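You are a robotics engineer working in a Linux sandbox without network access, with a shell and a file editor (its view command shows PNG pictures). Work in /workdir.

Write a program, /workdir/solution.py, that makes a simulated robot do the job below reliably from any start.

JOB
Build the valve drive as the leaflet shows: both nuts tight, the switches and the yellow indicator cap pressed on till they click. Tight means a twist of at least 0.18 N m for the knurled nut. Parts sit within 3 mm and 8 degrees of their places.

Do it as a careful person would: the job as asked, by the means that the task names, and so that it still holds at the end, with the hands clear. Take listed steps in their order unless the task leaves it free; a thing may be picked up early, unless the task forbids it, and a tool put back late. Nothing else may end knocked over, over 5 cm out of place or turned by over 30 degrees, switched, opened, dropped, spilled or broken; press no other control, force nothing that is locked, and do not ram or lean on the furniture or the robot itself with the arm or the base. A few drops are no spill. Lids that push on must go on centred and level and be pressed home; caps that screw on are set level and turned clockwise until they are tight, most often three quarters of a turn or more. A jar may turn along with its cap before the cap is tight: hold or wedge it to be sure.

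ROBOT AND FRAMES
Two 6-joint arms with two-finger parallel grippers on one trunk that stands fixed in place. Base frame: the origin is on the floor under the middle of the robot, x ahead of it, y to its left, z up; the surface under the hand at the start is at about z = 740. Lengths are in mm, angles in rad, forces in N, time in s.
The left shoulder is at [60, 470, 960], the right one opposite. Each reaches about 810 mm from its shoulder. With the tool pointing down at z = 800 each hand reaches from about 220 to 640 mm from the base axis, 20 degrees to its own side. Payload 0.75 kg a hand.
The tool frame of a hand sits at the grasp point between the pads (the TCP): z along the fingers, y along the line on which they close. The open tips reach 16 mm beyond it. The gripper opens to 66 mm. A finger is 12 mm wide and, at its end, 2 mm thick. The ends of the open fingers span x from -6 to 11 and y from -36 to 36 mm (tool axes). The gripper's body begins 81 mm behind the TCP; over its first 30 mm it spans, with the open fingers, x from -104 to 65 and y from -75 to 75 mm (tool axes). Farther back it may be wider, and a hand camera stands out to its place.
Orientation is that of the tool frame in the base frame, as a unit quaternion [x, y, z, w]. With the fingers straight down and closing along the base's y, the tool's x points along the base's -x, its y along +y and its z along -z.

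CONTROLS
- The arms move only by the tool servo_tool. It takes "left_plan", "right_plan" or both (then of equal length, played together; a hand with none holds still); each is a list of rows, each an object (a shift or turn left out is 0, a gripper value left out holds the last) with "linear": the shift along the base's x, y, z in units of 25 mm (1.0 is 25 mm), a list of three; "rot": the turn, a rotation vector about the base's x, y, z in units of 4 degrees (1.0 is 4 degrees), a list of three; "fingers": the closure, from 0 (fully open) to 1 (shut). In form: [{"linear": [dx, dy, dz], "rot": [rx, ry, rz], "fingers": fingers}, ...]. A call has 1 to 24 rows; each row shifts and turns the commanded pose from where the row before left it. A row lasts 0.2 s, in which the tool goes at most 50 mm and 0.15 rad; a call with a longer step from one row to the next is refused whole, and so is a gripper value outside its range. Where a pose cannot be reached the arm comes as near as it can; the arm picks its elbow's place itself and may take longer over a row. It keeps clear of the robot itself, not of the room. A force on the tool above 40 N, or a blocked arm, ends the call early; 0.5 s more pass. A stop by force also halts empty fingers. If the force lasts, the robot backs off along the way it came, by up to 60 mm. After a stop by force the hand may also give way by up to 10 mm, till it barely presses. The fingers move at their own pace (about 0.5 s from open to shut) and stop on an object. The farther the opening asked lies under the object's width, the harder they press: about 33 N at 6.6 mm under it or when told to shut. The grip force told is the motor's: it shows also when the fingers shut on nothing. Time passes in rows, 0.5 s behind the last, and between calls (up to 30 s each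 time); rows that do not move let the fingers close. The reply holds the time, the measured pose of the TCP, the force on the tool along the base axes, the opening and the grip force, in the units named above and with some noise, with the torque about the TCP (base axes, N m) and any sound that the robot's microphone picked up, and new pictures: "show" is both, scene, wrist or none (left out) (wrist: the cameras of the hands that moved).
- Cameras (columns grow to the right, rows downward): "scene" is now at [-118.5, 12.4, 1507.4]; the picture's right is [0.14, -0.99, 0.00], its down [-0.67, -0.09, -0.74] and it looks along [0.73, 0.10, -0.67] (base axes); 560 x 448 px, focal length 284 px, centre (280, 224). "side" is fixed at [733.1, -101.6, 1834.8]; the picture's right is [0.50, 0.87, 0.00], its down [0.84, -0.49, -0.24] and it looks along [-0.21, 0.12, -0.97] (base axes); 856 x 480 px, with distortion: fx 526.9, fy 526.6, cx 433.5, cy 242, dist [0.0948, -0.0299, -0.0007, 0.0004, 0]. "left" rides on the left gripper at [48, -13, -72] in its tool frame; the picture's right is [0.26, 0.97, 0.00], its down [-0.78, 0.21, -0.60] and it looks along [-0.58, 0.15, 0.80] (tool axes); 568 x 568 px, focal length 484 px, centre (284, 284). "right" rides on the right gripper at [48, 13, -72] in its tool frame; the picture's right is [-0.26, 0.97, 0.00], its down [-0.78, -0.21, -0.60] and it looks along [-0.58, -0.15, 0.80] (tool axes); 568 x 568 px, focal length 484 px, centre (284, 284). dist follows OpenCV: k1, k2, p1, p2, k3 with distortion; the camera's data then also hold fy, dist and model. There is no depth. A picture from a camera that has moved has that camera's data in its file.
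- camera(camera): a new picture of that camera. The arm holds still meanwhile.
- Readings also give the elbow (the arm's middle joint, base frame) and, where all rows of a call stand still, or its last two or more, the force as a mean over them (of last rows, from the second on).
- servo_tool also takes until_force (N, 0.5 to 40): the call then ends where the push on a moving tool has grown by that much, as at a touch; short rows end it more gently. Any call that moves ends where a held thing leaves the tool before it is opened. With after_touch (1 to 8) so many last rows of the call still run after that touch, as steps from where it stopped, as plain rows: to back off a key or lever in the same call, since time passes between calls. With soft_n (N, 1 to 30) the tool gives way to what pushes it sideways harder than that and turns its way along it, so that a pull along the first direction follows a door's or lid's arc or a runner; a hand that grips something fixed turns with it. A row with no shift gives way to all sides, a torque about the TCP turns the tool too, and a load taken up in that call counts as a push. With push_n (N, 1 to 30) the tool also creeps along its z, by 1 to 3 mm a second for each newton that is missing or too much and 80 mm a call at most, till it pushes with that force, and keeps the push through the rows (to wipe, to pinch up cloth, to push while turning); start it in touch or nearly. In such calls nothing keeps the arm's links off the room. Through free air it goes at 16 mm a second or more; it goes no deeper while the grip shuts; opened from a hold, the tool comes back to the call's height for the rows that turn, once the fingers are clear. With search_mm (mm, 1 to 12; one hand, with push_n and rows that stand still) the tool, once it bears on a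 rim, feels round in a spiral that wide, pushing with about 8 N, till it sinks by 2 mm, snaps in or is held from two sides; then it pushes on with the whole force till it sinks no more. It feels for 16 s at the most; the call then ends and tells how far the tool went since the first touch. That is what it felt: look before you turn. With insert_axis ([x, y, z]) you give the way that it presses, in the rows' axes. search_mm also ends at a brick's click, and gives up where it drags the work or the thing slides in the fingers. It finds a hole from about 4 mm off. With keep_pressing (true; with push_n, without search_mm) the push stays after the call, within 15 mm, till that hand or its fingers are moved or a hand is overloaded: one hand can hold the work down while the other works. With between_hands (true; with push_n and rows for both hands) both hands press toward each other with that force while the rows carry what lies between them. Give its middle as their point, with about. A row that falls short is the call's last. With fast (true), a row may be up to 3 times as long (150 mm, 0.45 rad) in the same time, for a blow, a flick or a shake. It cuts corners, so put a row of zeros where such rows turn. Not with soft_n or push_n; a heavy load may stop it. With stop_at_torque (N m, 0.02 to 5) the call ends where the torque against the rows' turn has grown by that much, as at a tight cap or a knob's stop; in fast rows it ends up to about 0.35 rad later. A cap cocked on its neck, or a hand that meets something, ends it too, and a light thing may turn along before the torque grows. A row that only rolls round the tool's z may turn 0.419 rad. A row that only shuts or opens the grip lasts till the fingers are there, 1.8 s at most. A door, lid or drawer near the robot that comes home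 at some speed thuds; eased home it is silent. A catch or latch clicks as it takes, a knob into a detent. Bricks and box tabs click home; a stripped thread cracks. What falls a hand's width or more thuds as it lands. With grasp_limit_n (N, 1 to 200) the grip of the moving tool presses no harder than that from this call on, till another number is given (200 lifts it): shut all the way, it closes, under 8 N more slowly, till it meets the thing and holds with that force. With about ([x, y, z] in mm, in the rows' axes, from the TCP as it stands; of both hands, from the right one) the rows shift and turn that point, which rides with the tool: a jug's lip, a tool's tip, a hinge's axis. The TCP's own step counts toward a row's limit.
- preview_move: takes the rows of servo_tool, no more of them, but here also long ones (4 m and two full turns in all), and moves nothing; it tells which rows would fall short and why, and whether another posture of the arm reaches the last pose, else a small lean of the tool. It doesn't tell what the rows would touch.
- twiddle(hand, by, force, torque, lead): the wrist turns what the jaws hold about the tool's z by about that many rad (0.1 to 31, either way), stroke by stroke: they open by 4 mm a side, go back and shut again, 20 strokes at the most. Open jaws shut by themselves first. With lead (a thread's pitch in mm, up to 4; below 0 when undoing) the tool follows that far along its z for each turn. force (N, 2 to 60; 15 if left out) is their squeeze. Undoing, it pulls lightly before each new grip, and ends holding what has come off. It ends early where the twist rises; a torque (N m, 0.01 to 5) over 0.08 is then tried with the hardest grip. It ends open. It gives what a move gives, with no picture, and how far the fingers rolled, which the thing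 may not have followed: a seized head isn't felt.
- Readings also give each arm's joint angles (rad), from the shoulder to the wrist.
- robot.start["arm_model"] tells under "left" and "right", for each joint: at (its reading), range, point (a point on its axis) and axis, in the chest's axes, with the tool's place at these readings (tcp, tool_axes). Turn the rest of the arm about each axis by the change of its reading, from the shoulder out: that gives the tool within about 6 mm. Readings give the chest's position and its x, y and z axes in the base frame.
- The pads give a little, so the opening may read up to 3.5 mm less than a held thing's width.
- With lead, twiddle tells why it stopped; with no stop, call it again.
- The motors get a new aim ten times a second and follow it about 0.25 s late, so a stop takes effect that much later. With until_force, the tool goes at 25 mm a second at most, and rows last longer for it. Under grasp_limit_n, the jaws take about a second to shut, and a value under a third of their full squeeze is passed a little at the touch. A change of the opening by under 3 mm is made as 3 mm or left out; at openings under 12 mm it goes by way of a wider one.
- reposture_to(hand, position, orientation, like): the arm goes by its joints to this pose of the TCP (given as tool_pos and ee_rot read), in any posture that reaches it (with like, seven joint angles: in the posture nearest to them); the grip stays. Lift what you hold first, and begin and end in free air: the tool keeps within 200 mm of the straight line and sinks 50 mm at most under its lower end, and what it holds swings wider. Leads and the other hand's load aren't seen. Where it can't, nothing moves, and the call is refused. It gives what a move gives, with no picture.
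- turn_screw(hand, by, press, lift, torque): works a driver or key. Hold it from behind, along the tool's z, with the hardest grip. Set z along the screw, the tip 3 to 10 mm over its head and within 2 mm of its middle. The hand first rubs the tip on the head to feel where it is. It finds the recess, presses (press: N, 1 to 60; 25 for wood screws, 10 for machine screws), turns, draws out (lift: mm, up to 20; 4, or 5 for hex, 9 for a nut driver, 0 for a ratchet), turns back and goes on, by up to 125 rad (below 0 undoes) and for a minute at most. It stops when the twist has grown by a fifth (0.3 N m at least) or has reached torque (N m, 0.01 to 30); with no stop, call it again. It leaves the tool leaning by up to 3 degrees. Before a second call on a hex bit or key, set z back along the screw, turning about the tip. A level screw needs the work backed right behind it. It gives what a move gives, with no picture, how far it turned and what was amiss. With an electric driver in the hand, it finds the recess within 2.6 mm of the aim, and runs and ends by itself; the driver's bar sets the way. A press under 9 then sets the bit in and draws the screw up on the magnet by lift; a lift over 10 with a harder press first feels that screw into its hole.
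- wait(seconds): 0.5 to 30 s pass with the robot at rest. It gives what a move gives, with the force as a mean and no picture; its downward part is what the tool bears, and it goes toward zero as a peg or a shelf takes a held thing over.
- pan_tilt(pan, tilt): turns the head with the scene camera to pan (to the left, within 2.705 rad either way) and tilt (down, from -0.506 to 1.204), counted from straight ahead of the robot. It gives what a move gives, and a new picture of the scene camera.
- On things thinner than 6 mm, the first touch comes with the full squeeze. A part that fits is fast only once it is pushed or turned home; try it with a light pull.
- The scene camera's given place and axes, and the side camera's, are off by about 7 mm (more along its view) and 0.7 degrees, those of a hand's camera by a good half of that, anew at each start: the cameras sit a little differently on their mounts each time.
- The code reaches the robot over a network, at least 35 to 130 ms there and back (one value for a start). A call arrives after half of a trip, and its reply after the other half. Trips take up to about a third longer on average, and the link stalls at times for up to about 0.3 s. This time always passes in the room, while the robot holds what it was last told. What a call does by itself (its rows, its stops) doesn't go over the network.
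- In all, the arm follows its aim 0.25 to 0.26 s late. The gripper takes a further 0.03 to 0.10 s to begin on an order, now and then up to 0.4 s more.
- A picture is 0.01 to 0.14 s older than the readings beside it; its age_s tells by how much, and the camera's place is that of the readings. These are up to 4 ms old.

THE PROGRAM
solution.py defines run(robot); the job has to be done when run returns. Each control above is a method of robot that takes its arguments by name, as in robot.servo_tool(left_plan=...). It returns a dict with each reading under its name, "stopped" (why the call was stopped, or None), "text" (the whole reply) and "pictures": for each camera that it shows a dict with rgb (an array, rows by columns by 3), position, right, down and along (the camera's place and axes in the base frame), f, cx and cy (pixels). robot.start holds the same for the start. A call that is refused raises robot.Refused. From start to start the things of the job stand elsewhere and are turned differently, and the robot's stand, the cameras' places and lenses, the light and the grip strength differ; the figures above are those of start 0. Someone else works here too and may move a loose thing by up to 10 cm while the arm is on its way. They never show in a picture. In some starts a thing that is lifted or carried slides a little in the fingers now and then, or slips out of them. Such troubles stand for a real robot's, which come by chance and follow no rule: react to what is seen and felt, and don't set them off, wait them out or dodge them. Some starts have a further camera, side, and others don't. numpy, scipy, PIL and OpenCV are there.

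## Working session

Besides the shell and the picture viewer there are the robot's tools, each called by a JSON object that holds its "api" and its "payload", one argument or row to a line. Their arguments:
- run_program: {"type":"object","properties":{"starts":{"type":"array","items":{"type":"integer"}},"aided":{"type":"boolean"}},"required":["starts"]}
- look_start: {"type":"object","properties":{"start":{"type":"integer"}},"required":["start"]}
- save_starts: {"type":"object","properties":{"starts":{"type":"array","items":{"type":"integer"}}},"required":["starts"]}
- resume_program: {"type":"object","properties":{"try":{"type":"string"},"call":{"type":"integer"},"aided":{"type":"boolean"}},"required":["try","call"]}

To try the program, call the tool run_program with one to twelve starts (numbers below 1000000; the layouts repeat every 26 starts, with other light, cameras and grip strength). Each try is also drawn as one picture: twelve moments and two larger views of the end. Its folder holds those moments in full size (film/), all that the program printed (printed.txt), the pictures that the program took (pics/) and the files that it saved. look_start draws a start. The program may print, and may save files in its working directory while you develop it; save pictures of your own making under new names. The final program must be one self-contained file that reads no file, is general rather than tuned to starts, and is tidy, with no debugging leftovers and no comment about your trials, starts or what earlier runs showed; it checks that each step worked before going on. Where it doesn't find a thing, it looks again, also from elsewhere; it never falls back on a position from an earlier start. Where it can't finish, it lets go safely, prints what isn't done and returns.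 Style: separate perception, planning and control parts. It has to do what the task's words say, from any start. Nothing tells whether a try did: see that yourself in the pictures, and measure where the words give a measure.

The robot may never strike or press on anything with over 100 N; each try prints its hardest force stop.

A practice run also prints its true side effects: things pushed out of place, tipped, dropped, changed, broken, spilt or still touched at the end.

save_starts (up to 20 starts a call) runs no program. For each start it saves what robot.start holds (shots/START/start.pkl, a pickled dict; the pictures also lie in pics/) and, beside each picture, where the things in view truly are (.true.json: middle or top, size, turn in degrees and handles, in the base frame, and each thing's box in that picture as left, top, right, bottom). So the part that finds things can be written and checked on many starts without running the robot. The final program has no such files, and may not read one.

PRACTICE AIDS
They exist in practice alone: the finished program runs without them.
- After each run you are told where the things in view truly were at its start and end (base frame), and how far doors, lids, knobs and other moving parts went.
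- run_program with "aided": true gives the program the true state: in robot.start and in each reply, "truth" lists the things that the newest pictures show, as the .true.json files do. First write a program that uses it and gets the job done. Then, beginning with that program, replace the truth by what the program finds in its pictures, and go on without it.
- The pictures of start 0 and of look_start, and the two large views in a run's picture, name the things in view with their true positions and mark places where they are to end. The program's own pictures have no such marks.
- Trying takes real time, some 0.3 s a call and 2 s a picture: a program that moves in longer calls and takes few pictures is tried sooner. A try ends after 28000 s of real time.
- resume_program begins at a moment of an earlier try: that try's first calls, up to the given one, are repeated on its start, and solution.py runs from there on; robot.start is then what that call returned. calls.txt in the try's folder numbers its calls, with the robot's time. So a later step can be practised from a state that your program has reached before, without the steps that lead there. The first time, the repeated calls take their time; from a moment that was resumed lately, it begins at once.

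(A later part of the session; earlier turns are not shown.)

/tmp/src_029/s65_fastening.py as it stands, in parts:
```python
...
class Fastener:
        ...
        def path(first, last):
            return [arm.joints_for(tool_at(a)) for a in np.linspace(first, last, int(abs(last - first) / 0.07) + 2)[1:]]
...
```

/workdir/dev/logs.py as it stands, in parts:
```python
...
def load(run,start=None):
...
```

```bash
cd /workdir; cat tools/calls.py; python3 tools/calls.py 29 129 219 224; python3 tools/calls.py 29 129 234 239; cat src/s50_arm.py
```

```text
import sys; sys.path.insert(0,'/workdir/dev')
from logs import *
D=load(int(sys.argv[1]),int(sys.argv[2])); a,b=int(sys.argv[3]),int(sys.argv[4]); cal=Calibration(); prev={}
for c in D['calls']:
    for h in HANDS:
        if h+'_plan' in c['kw'] or c['kw'].get('hand')==h:
            q=inverse(h,reading(c,h)); cal.state=c['state']; T=cal.tool(h,q); lead=inverse(h,c['cmd'][h])-q-lag_of(q)[0]
            if a<=c['n']<=b:
                print(c['n'],h[0],'%-8s'%[s for s in c['stack'] if s not in('play','follow','move','<genexpr>','g')][0][:8],len(c['kw'].get(h+'_plan',[])),'tip',apply(T,TIP),'dq',np.round((q-prev.get(h,q))*1e3).astype(int),'lead',np.round(lead*1e3).astype(int),'F',np.round(c['r'][h+'_force']).astype(int),c['r'][h+'_gripper_width'],(c['r']['stopped'] or '')[:70],c['r'].get('heard',''))
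            prev[h]=q
    if c['name']=='camera' and a<=c['n']<=b: print(c['n'],'camera',c['stack'][3:5])
print(q.round(2))
219 camera ['pick', 'bring']
220 r pick     3 tip [ 623.1 -146.1  780.9] dq [-20  26 -37   0 -12 -14] lead [ -1  13  13 -15 -10  16] F [-10 -10   3] 61.0  
221 r pick     4 tip [ 633.8 -147.6  756.8] dq [-14  84 -85  -2 -16 -13] lead [ -5   9  29 -19 -17  28] F [-12 -10   6] 61.0  
222 r settle   2 tip [ 635.5 -151.7  757.9] dq [ -5   4 -12   0  14   2] lead [ -1   5  22 -11  -7  12] F [-6 -6  3] 61.0  
223 r settle   1 tip [ 636.  -151.2  758.1] dq [ 0 -2  3 -2 -5  8] lead [ 2  7 12 -7 -3  4] F [2 2 1] 61.0  
224 r pick     5 tip [ 621.1 -145.6  795.8] dq [  23 -128  129   -1    7   14] lead [  4 -19  12 -12   1   8] F [14 13 -6] 61.0  
[-0.  -0.4  2.1 -0.1  1.4 -0.1]
234 camera ['pick', 'bring']
235 r pick     3 tip [ 624.1 -150.   781.6] dq [-24  29 -31  -8 -23 -11] lead [  1  16   5 -12 -10  13] F [-11  -9   4] 61.0  
236 r pick     4 tip [ 633.2 -150.4  757. ] dq [-11  81 -78  -5 -17  -7] lead [ -4  17  13 -12 -15  17] F [-13  -9   5] 61.0  
237 r settle   1 tip [ 633.4 -150.3  756.8] dq [-1 -1  1  3 -3 -4] lead [ -5  14  16   1 -11  17] F [7 8 6] 61.4  
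238 r settle   1 tip [ 633.4 -150.2  756.8] dq [ 0  0 -1  0  0  0] lead [ -6  13  19   1 -13  18] F [3 5 5] 61.4  
239 r pick     5 tip [ 617.5 -145.4  794.3] dq [  23 -126  123    6   16   29] lead [ 0 -8 -5 -3  6  1] F [14 12 -5] 61.0  
[-0.  -0.4  2.1 -0.1  1.4 -0.1]
from s45_planning import *  # LINK

# =====================================================================================
# Control: one arm, moved in spite of its friction and sag
# =====================================================================================

ROW_TURN = 0.14          # the most that a plain row turns the tool


def log(*a):  # LINK
    pass  # LINK


class Setback(Exception):
    """A move did not go as planned, and its step has to be taken up anew."""


class Arm:
    """Turns true poses into servo rows, and learns how far each joint lags its command."""

    def __init__(self, robot, hand, planner):
        self.robot, self.hand, self.planner = robot, hand, planner
        self.room, self.calibration = planner.room, planner.room.calibration
        self.other = None
        self.bias = np.zeros((2, 6))               # what lag_of misses, for falling and for rising angles
        self.held, self.width = None, 0.0
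        self.gripped = self.in_hand = None         # its pose in the tool frame, as gripped and as last seen
        self.stopped, self.clicked = None, False
        self.mountings = []                        # how far from its nominal place the robot reports the camera
        self.read(robot.start)
        self.anchor()

    def read(self, reply):
        hand = self.hand
        self.reading = pose(reply[hand + "_tool_pos"], Rotation.from_quat(reply[hand + "_ee_rot"]).as_matrix())
        self.joints = inverse(hand, self.reading)
        self.opening = float(reply[hand + "_gripper_width"])
        self.force = np.array(reply[hand + "_force"], float)
        self.torque = np.array(reply[hand + "_wrist_torque"], float)

    def anchor(self):
        """The robot has set the commanded pose itself, to about where the arm is."""
        self.command, self.synced = forward(self.hand, self.joints + self.lead(self.joints, 0)), False

    def take(self, reply):
        self.stopped = reply["stopped"] or ("out of reach" if "out of reach" in reply["text"] else None)
        self.clicked |= any(sound in str(reply.get("heard")) for sound in ("snap", "click"))
        for arm in (self, self.other):
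            arm.read(reply)
            if self.stopped:
                arm.anchor()
        part = self.held
        if part:
            part.pose = self.tool @ self.in_hand
            if self.opening < self.width - 5:
                self.held = None
                self.room.lose(part)
                raise Setback("the %s slipped out of the fingers" % part.kind.name)

    @property
    def tool(self):
        return self.calibration.tool(self.hand, self.joints)

    def joints_for(self, T):
        return inverse(self.hand, T) - self.calibration.offsets(self.hand)

    def sync(self):
        """Make the command known again after the robot has changed it. Only in free air."""
        if self.synced:
            return
        goal = forward(self.hand, self.joints + self.lead(self.joints, 0))
        try:
            reply = self.robot.reposture_to(hand=self.hand, position=goal[:3, 3].tolist(),
                                            orientation=Rotation.from_matrix(goal[:3, :3]).as_quat().tolist(),
                                            like=np.insert(self.joints, 2, 0.0).tolist())
        except self.robot.Refused:
            log("sync refused")  # LINK
            return
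        self.command, self.synced = goal, True
        self.other.anchor()
        self.take(reply)

    def play(self, commands, opening=None, **options):
        """Send one row for each commanded pose; False if the robot stopped early."""
        for first in range(0, len(commands), 24):
            rows = []
            for command in commands[first:first + 24]:
                step = gap(command, self.command)
                rows.append({"linear": (step[:3] / 25).tolist(), "rot": (step[3:] / (4 * DEG)).tolist()})
                self.command = command
            if opening is not None and first == 0:
                rows[0]["fingers"] = float(np.clip(1 - opening / FULL_OPENING, 0, 1))
            try:
                self.take(self.robot.servo_tool(**{self.hand + "_plan": rows}, **options))
            except self.robot.Refused as refusal:
                self.anchor()
                raise Setback("the robot refused a move: %s" % refusal) from None
            if self.stopped:
                return False
        return True

    def grip(self, opening):
        return self.play([self.command], opening)

    def spaced(self, joint_path, stride, swing=ROW_TURN):
        """Commanded poses along a path of commanded joint angles, at most a stride and a swing apart."""
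        fine = [self.command]
        joint_path = [inverse(self.hand, self.command)] + list(joint_path)
        for a, b in zip(joint_path, joint_path[1:]):
            count = int(np.abs(b - a).max() / 0.02) + 1
            fine += [forward(self.hand, a + (b - a) * (i + 1) / count) for i in range(count)]
        steps = np.array([gap(b, a) for a, b in zip(fine, fine[1:])])
        way = np.r_[0, np.cumsum(np.maximum(np.linalg.norm(steps[:, :3], axis=1) / stride,
                                            np.linalg.norm(steps[:, 3:], axis=1) / swing) + 1e-9)]
        commands = []
        for mark in np.linspace(0, way[-1], int(way[-1]) + 2)[1:]:
            i = min(np.searchsorted(way, mark) - 1, len(steps) - 1)
            commands.append(nudged(fine[i], steps[i] * (mark - way[i]) / (way[i + 1] - way[i])))
        return commands

    def lead(self, joints, sense):
        """Command minus angle of joints that are moving in this sense (-1 to 1)."""
        sag, friction = lag_of(joints)
        return sag + self.bias.mean(0) + sense * (friction + (self.bias[1] - self.bias[0]) / 2)

    def leaning(self):
        """In which sense the command is now drawing each joint, as a share of its friction."""
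        sag, friction = lag_of(self.joints)
        return (inverse(self.hand, self.command) - self.joints - sag - self.bias.mean(0)) / friction

    def led(self, joint_path):
        """The commands that take the joints along the path, each led by its lag; and how each moved last."""
        resting = np.clip(self.leaning(), -0.8, 0.8)
        reached, commands, sense = self.joints.copy(), [], np.zeros(6)
        for joints in joint_path:
            sense = np.where(np.abs(joints - reached) > 1e-3, np.sign(joints - reached), sense)
            moving = (np.abs(joints - reached) > 1e-3) | ((joints - reached) * sense > 0)
            reached = np.where(moving, joints, reached)
            commands.append(reached + self.lead(reached, np.where(sense != 0, sense, resting)))
        return commands, sense

    def follow(self, joint_path, stride=45.0, opening=None, free=True, swing=ROW_TURN, rest=0, **options):
        """Move through joint angles. In free air, the error at the end teaches the lag."""
        before = self.joints
        commands, sense = self.led(joint_path)
        commands = self.spaced(commands, stride, swing)
        last = gap(commands[-1], ([self.command] + commands)[-2])
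        rest = max(rest, int(np.searchsorted([5, 14, 25], max(norm(last[:3]), 200 * norm(last[3:])))))
        if swing > ROW_TURN:
            options["fast"] = True
        if not self.play(commands + commands[-1:] * rest, opening, **options):
            return False
        if free:
            short = sense * (joint_path[-1] - self.joints) > 0
            slid = short | (sense * (self.joints - before) > 2e-3) | ((sense != 0) & (len(joint_path) > 1))
            surprise = slid * (inverse(self.hand, self.command) - self.joints - self.lead(self.joints, sense))
            shares = 0.65 + 0.35 * np.outer([-1, 1], sense)
            self.bias = 0.98 * self.bias + 0.3 * shares * np.clip(surprise, -0.008, 0.008)
            stray = forward(self.hand, self.joints, True)[1][:, :5] @ surprise[:5]
            if norm(stray[:3]) > 11 or norm(stray[3:]) > 0.04:
                log("surprise", surprise * 1e3, stray[:3])  # LINK
                self.synced = False
            if norm(stray[:3]) > 45 or norm(stray[3:]) > 0.25:
                self.anchor()
                return False
        return True

    def give(self, joints, force, point):
        """How far the soft joints yield when a point of the tool exerts a force (room's axes)."""
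        T, J = forward(self.hand, joints + self.calibration.offsets(self.hand), True)
        return J.T @ np.r_[force, np.cross(T[:3, :3] @ point, force)] / STIFFNESS

    def push(self, force, point, at=None, stride=8.0):
        """Press a point of the tool against what it touches, at this tool pose."""
        joints = self.joints if at is None else self.joints_for(at)
        give = self.give(joints, force, point)
        goal = joints + give + self.lead(joints, np.clip(give / lag_of(joints)[1] * 3, -1, 1))
        commands = self.spaced([goal], stride)
        return self.play(commands + commands[-1:])

    def rub(self, tools, forces):
        """Go through tool poses, about one a row, while the fingertips press with these forces."""
        path = [self.joints_for(T) for T in tools]
        commands = [self.command]
        for joints, led, force in zip(path, self.led(path)[0], forces):
            start = commands[-1]
            step = gap(forward(self.hand, led + self.give(joints, force, TIP)), start)
            count = int(max(norm(step[:3]) / 45, norm(step[3:]) / ROW_TURN)) + 1
            commands += [nudged(start, step * (i + 1) / count) for i in range(count)]
        return self.play(commands[1:])

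    def straight(self, goal):
        """Joint angles along the straight way to a pose."""
        start = self.tool
        step = gap(goal, start)
        count = int(max(norm(step[:3]) / 8, norm(step[3:]) / 0.08)) + 1
        return [self.joints_for(nudged(start, step * (i + 1) / count)) for i in range(count)]

    def move(self, goal, stride=25.0, opening=None, free=True):
        return self.follow(self.straight(goal), stride, opening, free)

    def skin(self, opening):
        """Points on the gripper and on what it holds (tool frame)."""
        points = list(gripper_points(self.hand, round(opening)))
        if self.held:
            points.append(apply(self.in_hand, np.vstack([self.held.corners, self.held.body.points[::3]])))
        return np.vstack(points)

    def travel(self, goal, opening=None):
        """Go to a pose over everything that is in the way. After a stop in free air, go on slowly."""
        stride, arrived = 45.0, 0
        while arrived < 2:
            self.sync()
            skin = self.skin(max(self.opening, opening or 0))
            path = self.planner.route(self.hand, self.joints, self.joints_for(goal), skin, self.held)
            if path is None:
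                raise Setback("no free way for the %s hand" % self.hand)
            if self.follow(path, stride, opening):
                arrived += 1 + self.synced
            elif stride > 20 and self.room.clearance(apply(self.tool, skin), self.held).min() > 18:
                log("stopped in free air", self.force, self.stopped or "")  # LINK
                stride = 20.0
            else:
                self.planner.shunned.append((self.hand, goal))
                raise Setback("the %s hand was stopped on its way" % self.hand)

    def settle(self, goal, point=TIP, side=0.7, height=1.5, turn=1.0 * DEG, tries=2):
        """Bring a point of the tool onto its place under goal, by the joints that stick least."""
        scale = 1 / np.array([side, side, height, turn, turn, turn])
        for attempt in range(tries + 1):
            T, J = forward(self.hand, self.joints + self.calibration.offsets(self.hand), True)
            J[:3] -= skew(T[:3, :3] @ point) @ J[3:]
            error = np.r_[apply(goal, point) - apply(T, point), gap(goal, T)[3:]] * scale
            if max(norm(error[:2]), abs(error[2]), norm(error[3:])) < 1:
                return True
            if attempt == tries:
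                return False
            lead = self.leaning()
            options = []
            for used in ([0, 3, 4, 5], [0, 2, 3, 4, 5], [0, 1, 3, 4, 5], [0, 1, 2, 3, 4, 5]):
                A = J[:, used] * scale[:, None]
                change = np.zeros(6)
                change[used] = np.linalg.solve(A.T @ A + np.eye(len(used)) / 0.05 ** 2, A.T @ error)
                reversals = (change * lead < 0) @ [0, 0.9, 0.35, 0, 0, 0]
                options.append((norm(error - (J @ change) * scale) + reversals + 0.1 * len(used), change))
            if not self.follow([self.joints + cheapest(options)]):
                return False

    def picture(self):
        """A new picture of this hand's camera, placed by the calibration."""
        picture = Picture(self.robot.camera(camera=self.hand)["pictures"][self.hand])
        self.mountings.append(gap(inv(self.reading) @ picture.reading, nominal_mount(self.hand)))
        reported = nudged(nominal_mount(self.hand), np.median(self.mountings[-25:], 0))
        self.joints = inverse(self.hand, picture.reading @ inv(reported))
        picture.hand, picture.joints = self.hand, self.joints
        self.calibration.drift(self.hand, self.joints)
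        mount = self.calibration.mount(self.hand)
        picture.camera = self.tool @ mount
        picture.blockers.append((finger_solids(self.opening), inv(mount), 0.6))
        return picture


def both_arms(robot, planner):
    left, right = (Arm(robot, hand, planner) for hand in HANDS)
    left.other, right.other = right, left
    return {"left": left, "right": right}
```

```bash
cd /workdir; cat src/s42_spotting.py; cat src/s38_room.py
```

```text
from s40_finding import *  # LINK

# =====================================================================================
# Perception: finding the loose parts by colour and outline
# =====================================================================================

# Hue and its tolerance (degrees), and the ranges of saturation and log brightness, against the bench's grey.
COLOURS = {"brass": (74, 5, (0.42, 0.74), (-1.2, 0.8)), "yellow": (81, 5, (0.64, 1.5), (-1.2, 0.8)),
           "orange": (54, 9, (0.36, 1.3), (-1.3, 0.8)), "red": (28, 10, (0.45, 1.4), (-1.5, 0.5)),
           "green": (174, 12, (0.27, 0.9), (-1.6, 0.5)), "teal": (209, 11, (0.14, 0.9), (-1.4, 0.4)),
           "beige": (73, 22, (0.07, 0.22), (-0.6, 0.8)), "white": (0, 400, (-1, 0.07), (-0.3, 0.9)),
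           "black": (0, 400, (-1, 0.1), (-3.0, -0.55)), "dark": (0, 400, (-1, 0.12), (-3.0, -0.2)),
           "shaded": (0, 400, (-1, 0.12), (-3.0, -0.4)), "steel": (0, 400, (-1, 0.2), (-3.0, 1.5)),
           "gold": (72, 5.5, (0.33, 1.1), (-2.0, 0.8)), "faint orange": (38, 26, (0.13, 1.3), (-1.7, 0.8))}
FOUND, SURE = 0.58, 0.68             # agreements from which a fit counts, and needs no second look
MAP_PITCH = 1.5          # mm per pixel of a rectified map


def bench_grey(picture):
    colours = picture.colour[::4, ::4].reshape(-1, 3)
    colours = colours[(np.abs(colours[:, 1:]) < 0.14).all(1)]
    return np.median(colours[colours[:, 0] > np.percentile(colours[:, 0], 90) - 0.4], 0)


def likeness(colours, name):
    """How well colours, taken against the bench's grey, match a named one (0 to 1)."""
    hue, tolerance, saturations, brightnesses = COLOURS[name]

    def within(value, bounds, soft):
        return np.clip(np.minimum(value - bounds[0], bounds[1] - value) / soft + 0.5, 0, 1)
    off = wrap(np.arctan2(colours[..., 2], colours[..., 1]) / DEG - hue, 360)
    return (within(off, (-tolerance, tolerance), 4) * within(colours[..., 0], brightnesses, 0.2)
            * within(np.hypot(colours[..., 1], colours[..., 2]), saturations, 0.06)).astype(np.float32)


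def colour_match(picture, kind, T):
    """How well the kind's colours show at pose T (camera frame): the worst of them, each on its best face."""
    matches = []
    for name, faces in kind.marks:
        shares = []
        for points in faces:
            seen = apply(T, points[~kind.body.hides(points, inv(T)[:3, 3], -0.4)])
            seen = seen[picture.shows(seen)]
            if len(seen) >= max(3, len(points) / 8):
                colours = picture.sample(picture.colour, picture.project(seen)[None])[0] - picture.grey
                shares.append(float(likeness(colours, name).mean()))
        matches.append(max(shares, default=0.33 if kind is SWITCH else 0.5))
    return min(matches)


def edge_on(kind, T):
    """Whether a toothed disc at pose T (camera frame) is seen so flatly that any straight line would match it."""
    return kind in (*GEARS, WHEEL) and abs(T[:3, 2] @ unit(apply(T, kind.centre))) < 0.35


def fit_part(picture, kind, expected, covariance, rng, keep=2):
    """A part's fit near its expected pose (camera frame); the agreement also reflects its colours."""
    def judge(fit):
        match = colour_match(picture, kind, fit.pose)
        if kind in (MOTOR, *GEARS[1:], WHEEL):      # their teeth blur, but their colours are telling
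            return fit.agreement ** 0.5 * min(1.0, 0.1 + match * (1.0 if kind is WHEEL else 1.5 if kind is MOTOR else 1.3))
        return fit.agreement * min(1.0, 0.25 + match * (1.6 if kind is SWITCH else 1.25))
    fit = locate(picture, kind.body, expected, covariance, rng, keep, judge)
    if not kind.copies:
        fit.pose = fit.pose @ pose(R=rot_z(heading(fit.pose[:3, :3].T @ expected[:3, 0])))
    return fit


class LevelMap:
    """The picture laid out flat on a level plane of the room."""

    def __init__(self, picture, z):
        self.picture, self.z = picture, z
        corners = picture.on_level([(u, v) for u in (0, picture.width) for v in (0, picture.height)], z)[:, :2]
        below = picture.camera[:2, 3]
        self.low, high = np.maximum(corners.min(0), below - 450), np.minimum(corners.max(0), below + 450)
        xs, ys = (np.arange(a, b, MAP_PITCH) for a, b in zip(self.low, high))
        grid = np.stack(np.broadcast_arrays(xs[None], ys[:, None], z), -1)
        self.pixels = picture.project(apply(inv(picture.camera), grid)).astype(np.float32)

    def of(self, image):
        return cv2.remap(image, self.pixels[..., 0], self.pixels[..., 1], cv2.INTER_LINEAR)

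    def point(self, column_row):
        return np.r_[self.low + MAP_PITCH * np.asarray(column_row, float), self.z]

    @staticmethod
    def ring_mean(image, inner, outer):
        span = np.arange(-int(outer / MAP_PITCH) - 1, int(outer / MAP_PITCH) + 2) * MAP_PITCH
        radius = np.hypot(span, span[:, None])
        kernel = ((radius >= inner) & (radius <= outer)).astype(np.float32)
        return cv2.filter2D(image, -1, kernel / kernel.sum(), borderType=cv2.BORDER_CONSTANT)


def open_bench(picture, room):
    """Masks of the pixels that show the bench and what stands on it, without the casting and with it."""
    coarse = np.stack(np.meshgrid(np.arange(2, picture.width, 4), np.arange(2, picture.height, 4)), -1)
    points, eye = picture.on_level(coarse.reshape(-1, 2), BENCH_Z + 1), picture.camera[:3, 3]
    free = picture.shows(points @ picture.camera[:3, :3] - eye @ picture.camera[:3, :3], 0) & (points[:, 0] < 900)
    free &= apply(inv(room.edge), points)[:, 0] > -15
    masks = []
    for body, T, margin in ((room.leaflet.body, room.leaflet.pose, 8), (room.assembly, room.calibration.casting(), 2)):
        free[free] = ~body.hides(apply(inv(T), points[free]), apply(inv(T), eye), margin)
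        masks.insert(0, cv2.resize(free.reshape(coarse.shape[:2]).astype(np.float32), (picture.width, picture.height)))
    return masks


def face_centres(picture, kind, alike, count):
    """Points of the room at which the kind's round face stands out most."""
    height, radius, bore = kind.face
    flat = LevelMap(picture, BENCH_Z + 3 + height)
    slope = np.sqrt((picture.slope_u ** 2 + picture.slope_v ** 2).sum(-1))
    edges, alike = flat.of(slope / (slope + 1.5 * EDGE_CONTRAST)), flat.of(alike)
    merit = flat.ring_mean(alike, bore, radius)
    if kind.colour == "white":
        merit *= 1.5 * (flat.ring_mean(edges, radius, radius + 2) - flat.ring_mean(edges, radius + 5, radius + 8)
                        + flat.ring_mean(edges, 2, 7) / 2)
    else:
        merit -= 0.7 * flat.ring_mean(alike, kind.radius + 2, kind.radius + 6)
    if bore > 4:
        merit -= 0.25 * flat.ring_mean(alike, 0, bore - 2)
    for _ in range(count):
        _, best, _, at = cv2.minMaxLoc(merit)
        if best < 0.3:
            break
        cv2.circle(merit, at, int(1.1 * kind.radius / MAP_PITCH), 0, -1)
        yield flat.point(at)


def weights_round(picture, image, centre, radii):
    """Angles round a point of the room, and the image's mean along each over these radii."""
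    angles = np.arange(72) * 5 * DEG
    points = centre + np.asarray(radii)[:, None, None] * np.c_[np.cos(angles), np.sin(angles), 0 * angles]
    return angles, picture.sample(image, picture.project(apply(inv(picture.camera), points))).mean(0)


def plate_guesses(picture, alike):
    flat = LevelMap(picture, BENCH_Z + 18)
    label = cv2.morphologyEx((flat.of(alike) > 0.4).astype(np.uint8), cv2.MORPH_CLOSE, np.ones((5, 5)))
    for outline in cv2.findContours(label, cv2.RETR_EXTERNAL, cv2.CHAIN_APPROX_NONE)[0]:
        centre, sides, angle = cv2.minAreaRect(outline)
        if 38 < max(sides) * MAP_PITCH < 75 and 3 < min(sides) * MAP_PITCH < 12:
            yaw = (angle + 90 * (sides[1] > sides[0])) * DEG
            yield [pose(flat.point(centre), rot_z(yaw + turn)) @ pose([-np.mean(LABEL_X), -np.mean(LABEL_Y), -PLATE])
                   for turn in (0, np.pi)]


def upright_guesses(picture, room, kind, alike):
    """For each likely place of a part of this kind, the pose in which it may be standing there."""
    for centre in face_centres(picture, kind, alike, 4):
        centre = picture.on_level(picture.project(apply(inv(picture.camera), centre)), room.floor(centre) + kind.face[0])
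        yaw = 0.0
        if kind in CAMS:
            angles, weights = weights_round(picture, alike, centre, (12.5, 13.5, 14.5))
            yaw = np.angle(weights ** 2 @ np.exp(1j * angles)) + np.pi / 2
        elif kind is CAP:
            angles, weights = weights_round(picture, alike, centre, (4, 6, 8))
            yaw = np.angle((1 - weights) @ np.exp(2j * angles)) / 2
        yield [pose(centre - kind.face[0] * Z, rot_z(yaw))]


def patches(picture, kind, mask):
    """Patches of colour of the right size for the kind: the pixel, the part's point there, and its leeway."""
    if kind is SWITCH:
        signs = [("faint orange", 17.9, 16, 1.6, 2.2), ("shaded", 8.4, 450, 0.7, 3.5)]
    else:
        signs = [(kind.colour, np.vstack(kind.marks[0][1])[:, 2].mean(), 800 if kind is SLEEVE else 3.5 * kind.face[1] ** 2,
                  1.3, 1.5 + 0.2 * kind.face[1] + 4 * (kind is SLEEVE))]
    for colour, height, usual, tolerance, leeway in signs:
        alike = cv2.blur(likeness(picture.colour - picture.grey, colour) * mask, (3, 3))
        _, _, stats, centres = cv2.connectedComponentsWithStats((alike > 0.3).astype(np.uint8))
        scales = picture.focal / np.linalg.norm(picture.on_level(centres, BENCH_Z + 15) - picture.camera[:3, 3], axis=1)
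        misfits = np.abs(np.log(np.maximum(stats[:, cv2.CC_STAT_AREA], 1) / scales ** 2 / usual))
        for i in np.argsort(misfits)[:4]:
            if i and misfits[i] < tolerance:
                yield centres[i], height * Z, leeway


@functools.lru_cache(None)
def attitudes(kind):
    """The ways in which a part may lie or lean, as rotations."""
    if kind is SWITCH:
        return [rot_z(a * DEG) @ R for R in (np.eye(3), rot_x(np.pi / 2), rot_y(np.pi / 2)) for a in range(0, 360, 15)]
    tilts = [0, 28, 55, 90] + [116, 150, 180] * (not kind.reversible)
    return [rot_z(a) @ rot_y(tilt * DEG) for tilt in tilts
            for a in np.linspace(0, 2 * np.pi, 1 + int((12 + kind.height / 2) * np.sin(tilt * DEG)), endpoint=False)]


def tumbled_guesses(picture, room, kind, mask):
    """For each patch of the kind's colour, the likeliest poses of a part that lies there in any way."""
    back = inv(picture.camera)
    for pixel, anchor, leeway in patches(picture, kind, mask):
        corners = kind.body.corners() - anchor
        way = picture.camera[:3, :3] @ unit(picture.rays(pixel))
        ray = picture.camera[:3, 3] + np.arange(70, 480, 1.5)[:, None] * way
        floor, blocked = room.floor(picture.on_level(pixel, BENCH_Z + 12)), room.clearance(ray, *room.parts) < 1
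        if not (blocked.any() or ray[-1, 2] < floor):
            continue
        shifts = lattice(*[np.linspace(-leeway, leeway, 7)] * 2, [0]) @ rot(shortest_turn(Z, picture.rays(pixel))).T

        def placed(R):
            lift = -(corners @ R[2]).min()
            landed = (ray[:, 2] < floor + lift) | np.roll(blocked & (ray[:, 2] > floor + 10), -int(min(lift, 12) / 1.5))
            T = pose(ray[np.argmax(landed)] - R @ anchor, R)
            merits = edge_merits(picture, kind.body, back @ T, shifts, 2)
            T = shifted(T, picture.camera[:3, :3] @ shifts[np.argmax(merits)])
            return (0.0 if edge_on(kind, back @ T) else merits.max()), T
        found = sorted(map(placed, attitudes(kind)), key=lambda item: -item[0])[:10]
        if kind.copies and kind is not SWITCH:
            found = [max((placed(T[:3, :3] @ rot_z(a * DEG)) for a in range(0, 360 // kind.copies, 20)),
                         key=lambda item: item[0]) for _, T in found[:4]]
        found.sort(key=lambda item: -item[0] * (0.5 + colour_match(picture, kind, back @ item[1])))
        poses = []
        for merit, T in found:
            if merit > 0.08 and len(poses) < 3 and all(angle_between(T[:3, 2], other[:3, 2]) > 25 * DEG for other in poses):
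                poses.append(T)
        if poses:
            yield poses


def may_be_propped(room, part):
    rim = apply(part.pose, part.corners)
    props = [thing for thing in room.things() if thing is not part and norm(thing.pose[:3, 3] - part.pose[:3, 3]) > 10]
    return any(thing.body.distance(apply(inv(thing.pose), rim)).min() < 2 for thing in props)


def levelled(part):
    """The part's pose, turned about its middle into the nearest one in which it can lie on a level plane."""
    down = -part.pose[2, :3]
    spin = np.eye(3) if part.body.hulls else rot_z(heading(down))
    rest = min([-Z] + [spin @ -lie[2, :3] for lie in part.kind.lies], key=lambda way: angle_between(way, down))
    return turned(part.pose, shortest_turn(part.pose[:3, :3] @ rest, -Z), part.middle)


def refit(picture, room, part, rng, shift=4.0, turn=5 * DEG):
    """Fit a loose part near where it is believed to be: lying flat, unless it fits clearly better otherwise."""
    kind, sight = part.kind, unit(part.middle - picture.camera[:3, 3])

    def near(T, height, tilt, depth=0.0):
        expected = inv(picture.camera) @ T
        spread = picture.spread([shift, shift, height], [tilt, tilt, turn if kind.copies or abs(T[2, 2]) < 0.99 else 0.01])
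        spread[:3, :3] += np.outer(*[sight @ picture.camera[:3, :3] * depth] * 2)
        spread[3:, 3:] += np.outer(*[expected[:3, 2] * (0 if kind.copies else kind.yaw_period / 2.5)] * 2)
        return fit_part(picture, kind, expected, carried(spread, -expected[:3, 2] * kind.height / 2), rng, 2 + 2 * (kind is WHEEL))
    if kind is TOP_PLATE:
        return near(part.pose, 1 + shift, 0.7 * shift * DEG)
    flat, fit = levelled(part), Fit(None)
    hover = apply(flat, part.corners)[:, 2].min() - room.floor(part.middle)
    if abs(hover) < 4.5:
        fit = near(shifted(flat, -hover * sight / min(sight[2], -0.4)), 0.6, 1.0 * DEG)
    propped = norm(gap(flat, part.pose)[3:]) > 3 * DEG or may_be_propped(room, part)
    for T, tilt, bar in ((flat, 1.0 * DEG, 0.05), (part.pose, 12 * DEG, 0.06)):
        if (propped and fit.agreement < 0.9) or (fit.agreement < 0.8 and tilt < 2 * DEG):
            other = near(T, 2.0, tilt, 6.0 * propped)
            astray = angle_between(picture.camera[:3, :3] @ other.pose[:3, 2], T[:3, 2]) > 32 * DEG
            fit = other if fit.pose is None or (other.agreement > fit.agreement + bar and not astray) else fit
    if kind.reversible and (picture.camera @ fit.pose)[2, 2] < -0.1:
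        fit.pose = fit.pose @ pose(kind.height * Z, rot_y(np.pi))
    return fit


def spot_parts(picture, room, kinds, rng, thorough=False):
    """Add the parts of these kinds that the picture shows to the room; if thorough, however they may have fallen."""
    (bench, anywhere), colours = open_bench(picture, room), picture.colour - picture.grey
    for kind in kinds:
        alike, shift, turn = likeness(colours, kind.colour), 2.5, 12 * DEG
        if kind is TOP_PLATE:
            guesses, shift, turn = list(plate_guesses(picture, alike * (anywhere if thorough else bench))), 7, 3 * DEG
        else:
            guesses = [] if kind is SWITCH else list(upright_guesses(picture, room, kind, alike * bench))
            if thorough or kind is SWITCH:
                guesses += tumbled_guesses(picture, room, kind, anywhere if thorough else bench)
        for poses in guesses:
            sightings = []
            for T in poses:
                fit = refit(picture, room, Thing(kind.body, T, kind), rng, shift, turn)
                part = Thing(kind.body, picture.camera @ fit.pose, kind)
                whole = picture.shows(apply(fit.pose, part.corners)).mean()
                askew = norm(gap(levelled(part), part.pose)[3:]) > 6 * DEG and kind is not TOP_PLATE
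                plausible = whole > (0.8 if kind is SWITCH else 0.6) and room.has_room_for(part) and not edge_on(kind, fit.pose)
                if plausible and fit.agreement > FOUND + 0.05 * askew:
                    part.quality = fit.agreement * (0.5 + whole / 2) - 0.04 * askew
                    sightings.append(part)
            if sightings:
                room.note(max(sightings, key=lambda part: part.quality))
from s22_job import *  # LINK
from s35_calibration import *  # LINK

# =====================================================================================
# Perception: what is believed to stand on the bench
# =====================================================================================

FAR = 30.0               # clearances beyond this do not matter


class Thing:
    def __init__(self, body, T, kind=None, quality=0.0):
        self.body, self.pose, self.kind, self.quality = body, T, kind, quality
        self.corners = body.corners()
        self.threaded = False            # of a nut: it has begun to go down its post
        self.fast = False                # screwed tight or clicked home

    @property
    def middle(self):
        return apply(self.pose, [0, 0, self.kind.height / 2])

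    @property
    def tumbled(self):
        return bool(self.pose[2, 2] < (-0.3 if self.kind is SWITCH else 0.9))


class Room:
    """The casting with what is fitted to it, the trays, the leaflet and the loose parts."""

    def __init__(self, calibration):
        self.calibration = calibration
        self.assembly = casting_body()
        self.casting_found = False
        self.fitted = []
        self.trays = {}
        self.leaflet = None
        self.edge = None                 # a frame on the bench's near edge, with x into the bench
        self.parts = []
        self.lost = {}                   # by kind, where a part that has gone was last

    def things(self):
        casting = Thing(self.assembly, self.calibration.casting()) if self.casting_found else None
        return [thing for thing in (casting, self.leaflet, *self.trays.values(), *self.parts) if thing]

    def of_kind(self, kind):
        return [part for part in self.parts if part.kind is kind]

    def missing(self, kind):
        wanted = sum(step.kind is kind and step not in self.fitted for step in STEPS)
        return wanted - len(self.of_kind(kind))

    def note(self, found):
        """Take in a part that was seen, unless a better sighting claims its place or its kind is complete."""
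        rivals = [part for part in self.parts if norm(part.middle - found.middle) < (60 if found.kind is TOP_PLATE else 13)
                  and (part.kind is TOP_PLATE) == (found.kind is TOP_PLATE)]
        if not rivals and self.missing(found.kind) <= 0:
            rivals = sorted(self.of_kind(found.kind), key=lambda part: part.quality)[:1] or [found]
        if all(part.quality < found.quality for part in rivals):
            self.parts = [part for part in self.parts if part not in rivals] + [found]

    def has_room_for(self, part):
        """Whether a sighting can be a loose part: it is on the bench, and neither inside anything nor fitted."""
        place = self.on_casting(pose(part.middle))[:3, 3]
        return (apply(inv(self.edge), part.middle)[0] > -10 and part.middle[2] > BENCH_Z
                and self.leaflet.body.distance(apply(inv(self.leaflet.pose), part.middle)) > 5
                and all(norm(place - step.seat[:3, 3] - step.kind.height / 2 * Z) > (6, 14)[step.kind.colour == part.kind.colour]
                        for step in self.fitted))

    def lose(self, part):
        self.parts.remove(part)
        self.lost[part.kind] = part.middle

    def on_casting(self, T):
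        return inv(self.calibration.casting()) @ T

    def is_on_casting(self, T):
        return bool((np.abs(self.on_casting(T)[:2, 3]) < [115, 45]).all())

    def top(self):
        """Height of the assembly as it stands."""
        return float(self.assembly.corners()[:, 2].max())

    def lift(self, part, T, margin):
        """How far a part at pose T has to go straight up to be free; on the casting, with this margin."""
        foot = apply(T, part.corners)[:, 2].min() - BENCH_Z
        return max(self.top() + margin - foot, 12) if self.is_on_casting(T) else 28.0

    def carry_along(self, before):
        """What lies on the casting has moved with it from this pose."""
        for part in self.parts:
            if self.is_on_casting(part.pose):
                part.pose = self.calibration.casting() @ inv(before) @ part.pose

    def fit(self, step, part):
        """The part has become one with the casting. Teeth and cams may turn, so their edges are not used."""
        self.parts.remove(part)
        self.fitted.append(step)
        self.assembly.add(part.body, step.seat, 0.0 if part.kind.yaw_period else 0.8)

    def floor(self, point):
        """Height of the bench or tray under a point."""
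        for tray in self.trays.values():
            if (np.abs(apply(inv(tray.pose), [*point[:2], 0])[:2]) < [103, 117]).all():
                return BENCH_Z + TRAY_FLOOR
        return BENCH_Z

    def ground(self, points):
        """Heights of the bench, or of a tray's floor, rim or rests, under these points."""
        heights = np.zeros(points.shape[:-1])
        for side, tray in self.trays.items():
            cells = np.clip(np.round(apply(inv(tray.pose), points)[..., :2]).astype(int) + 125, 0, 250)
            heights = np.maximum(heights, tray_relief(side)[cells[..., 0], cells[..., 1]])
        return np.where(apply(inv(self.edge), points)[..., 0] < 15, 0, BENCH_Z + heights)

    def clearance(self, points, *without):
        """Distance of points from everything that stands up from the bench and the trays' floors."""
        flat = points.reshape(-1, 3)
        nearest = np.full(len(flat), FAR)
        x, y, z = np.ascontiguousarray(flat.T)
        for thing in self.things():
            if thing in without:
                continue
            corners = apply(thing.pose, thing.corners)
            low, high = corners.min(0) - FAR, corners.max(0) + FAR
            near = np.flatnonzero((z < high[2]) & (x > low[0]) & (x < high[0]) & (y > low[1]) & (y < high[1]))
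            for some in np.split(near, range(20000, len(near), 20000)):
                distance = thing.body.distance(apply(inv(thing.pose), flat[some]))
                nearest[some] = np.minimum(nearest[some], distance - 6 * (thing is self.leaflet))
        return nearest.reshape(points.shape[:-1])
```

```bash
cd /workdir; grep -n -A14 'def plate_body' src/s20_models.py; grep -n '^PLATE\|SWITCH_X\|POST_X' src/s20_models.py | head; python3 - <<'E'
import sys; sys.path.insert(0,'/workdir/dev')
from logs import *
D=load(29,112)
print([s['n'] for s in D['shots'] if s['n']>218][:40]); s=[s for s in D['shots'] if s['n']>221][0]; print(s.keys())
for s in [s for s in D['shots'] if s['n']>221][:6]:
    print(s['n'],[t for t in s.get('truth',[]) if 'plate' in str(t.get('name'))])
E
python3 tools/shots.py 29 112 224,226,228,230,232,234 0.8 3
```

```text
175:def plate_body():
176-    xs, ys = (-110, 110), (-26.05, 26.05)
177-    body = Body().box(xs, ys, (0, PLATE)).rectangle(xs, ys, PLATE, (60, 16)).rectangle(xs, ys, 0, (60, 16), 0.5)
178-    for x, radius in zip(POST_X + PIN_X + (BUSH_X,), (4.3, 4.3, 2.95, 2.95, 2.95, 5.5)):
179-        body.circle(x, 0, PLATE, radius, 20, 1.5)
180-    for x, y in itertools.product((SWITCH_X - 9, SWITCH_X + 9), (-SWITCH_Y, SWITCH_Y)):
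181-        body.cylinder(x, y, 1.4, PLATE, 12, 0.7).circle(x, y, PLATE, 1.4, 8, 0.5)
182-    return body.rectangle(LABEL_X, LABEL_Y, PLATE + 0.1, (24, 5))
183-
184-
185-def nut_body():
186-    body = Body().cylinder(0, 0, 7.75, 0, 4.1, 0.5).cylinder(0, 0, 12.55, 4.1, 14, 0.5)
187-    body.circle(0, 0, 0.1, 7.75, 32, 0.6).circle(0, 0, 4.4, 12.55, 48, 0.6).circle(0, 0, 14, 12.35, 48)
188-    return body.circle(0, 0, 0, 4.3, 24).circle(0, 0, 14, 4.3, 24)
189-
71:MOTOR_X, PIN_X, BUSH_X, POST_X = -55.0, (-34.0, -10.0, 17.0), 47.0, (-96.0, 96.0)
75:SWITCH_X, SWITCH_Y = 13.0, 16.3
97:    for x in POST_X:
178:    for x, radius in zip(POST_X + PIN_X + (BUSH_X,), (4.3, 4.3, 2.95, 2.95, 2.95, 5.5)):
180:    for x, y in itertools.product((SWITCH_X - 9, SWITCH_X + 9), (-SWITCH_Y, SWITCH_Y)):
[220, 224, 226, 228, 230, 232, 234, 236, 238, 242, 244, 246, 248, 250, 252, 254, 256, 258, 260, 264, 266, 270, 272, 276, 278, 280, 282, 284, 286, 288, 290, 294, 296, 300, 302, 306, 310, 314, 318, 322]
dict_keys(['h', 'tag', 'stack', 'n', 'shot', 'joints', 'opening', 'truth', 'cal', 'held', 'in_hand', 'parts', 'fitted', 'trays', 'leaflet', 'file', 'start', 'D'])
224 [{'name': 'top plate', 'centre': [422.0, 31.0, 747.0], 'size': [220.0, 52.0, 13.0], 'yaw': 154.0, 'tilt': 178, 'foot_top_z': [738.0, 757.0]}]
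226 [{'name': 'top plate', 'centre': [422.0, 31.0, 747.0], 'size': [220.0, 52.0, 13.0], 'yaw': 154.0, 'tilt': 178, 'foot_top_z': [738.0, 757.0]}]
228 [{'name': 'top plate', 'centre': [422.0, 31.0, 747.0], 'size': [220.0, 52.0, 13.0], 'yaw': 154.0, 'tilt': 178, 'foot_top_z': [738.0, 757.0]}]
230 [{'name': 'top plate', 'centre': [422.0, 31.0, 747.0], 'size': [220.0, 52.0, 13.0], 'yaw': 154.0, 'tilt': 178, 'foot_top_z': [738.0, 757.0]}]
232 [{'name': 'top plate', 'centre': [422.0, 31.0, 747.0], 'size': [220.0, 52.0, 13.0], 'yaw': 154.0, 'tilt': 178, 'foot_top_z': [738.0, 757.0]}]
234 [{'name': 'top plate', 'centre': [422.0, 31.0, 747.0], 'size': [220.0, 52.0, 13.0], 'yaw': 154.0, 'tilt': 178, 'foot_top_z': [738.0, 757.0]}]
```

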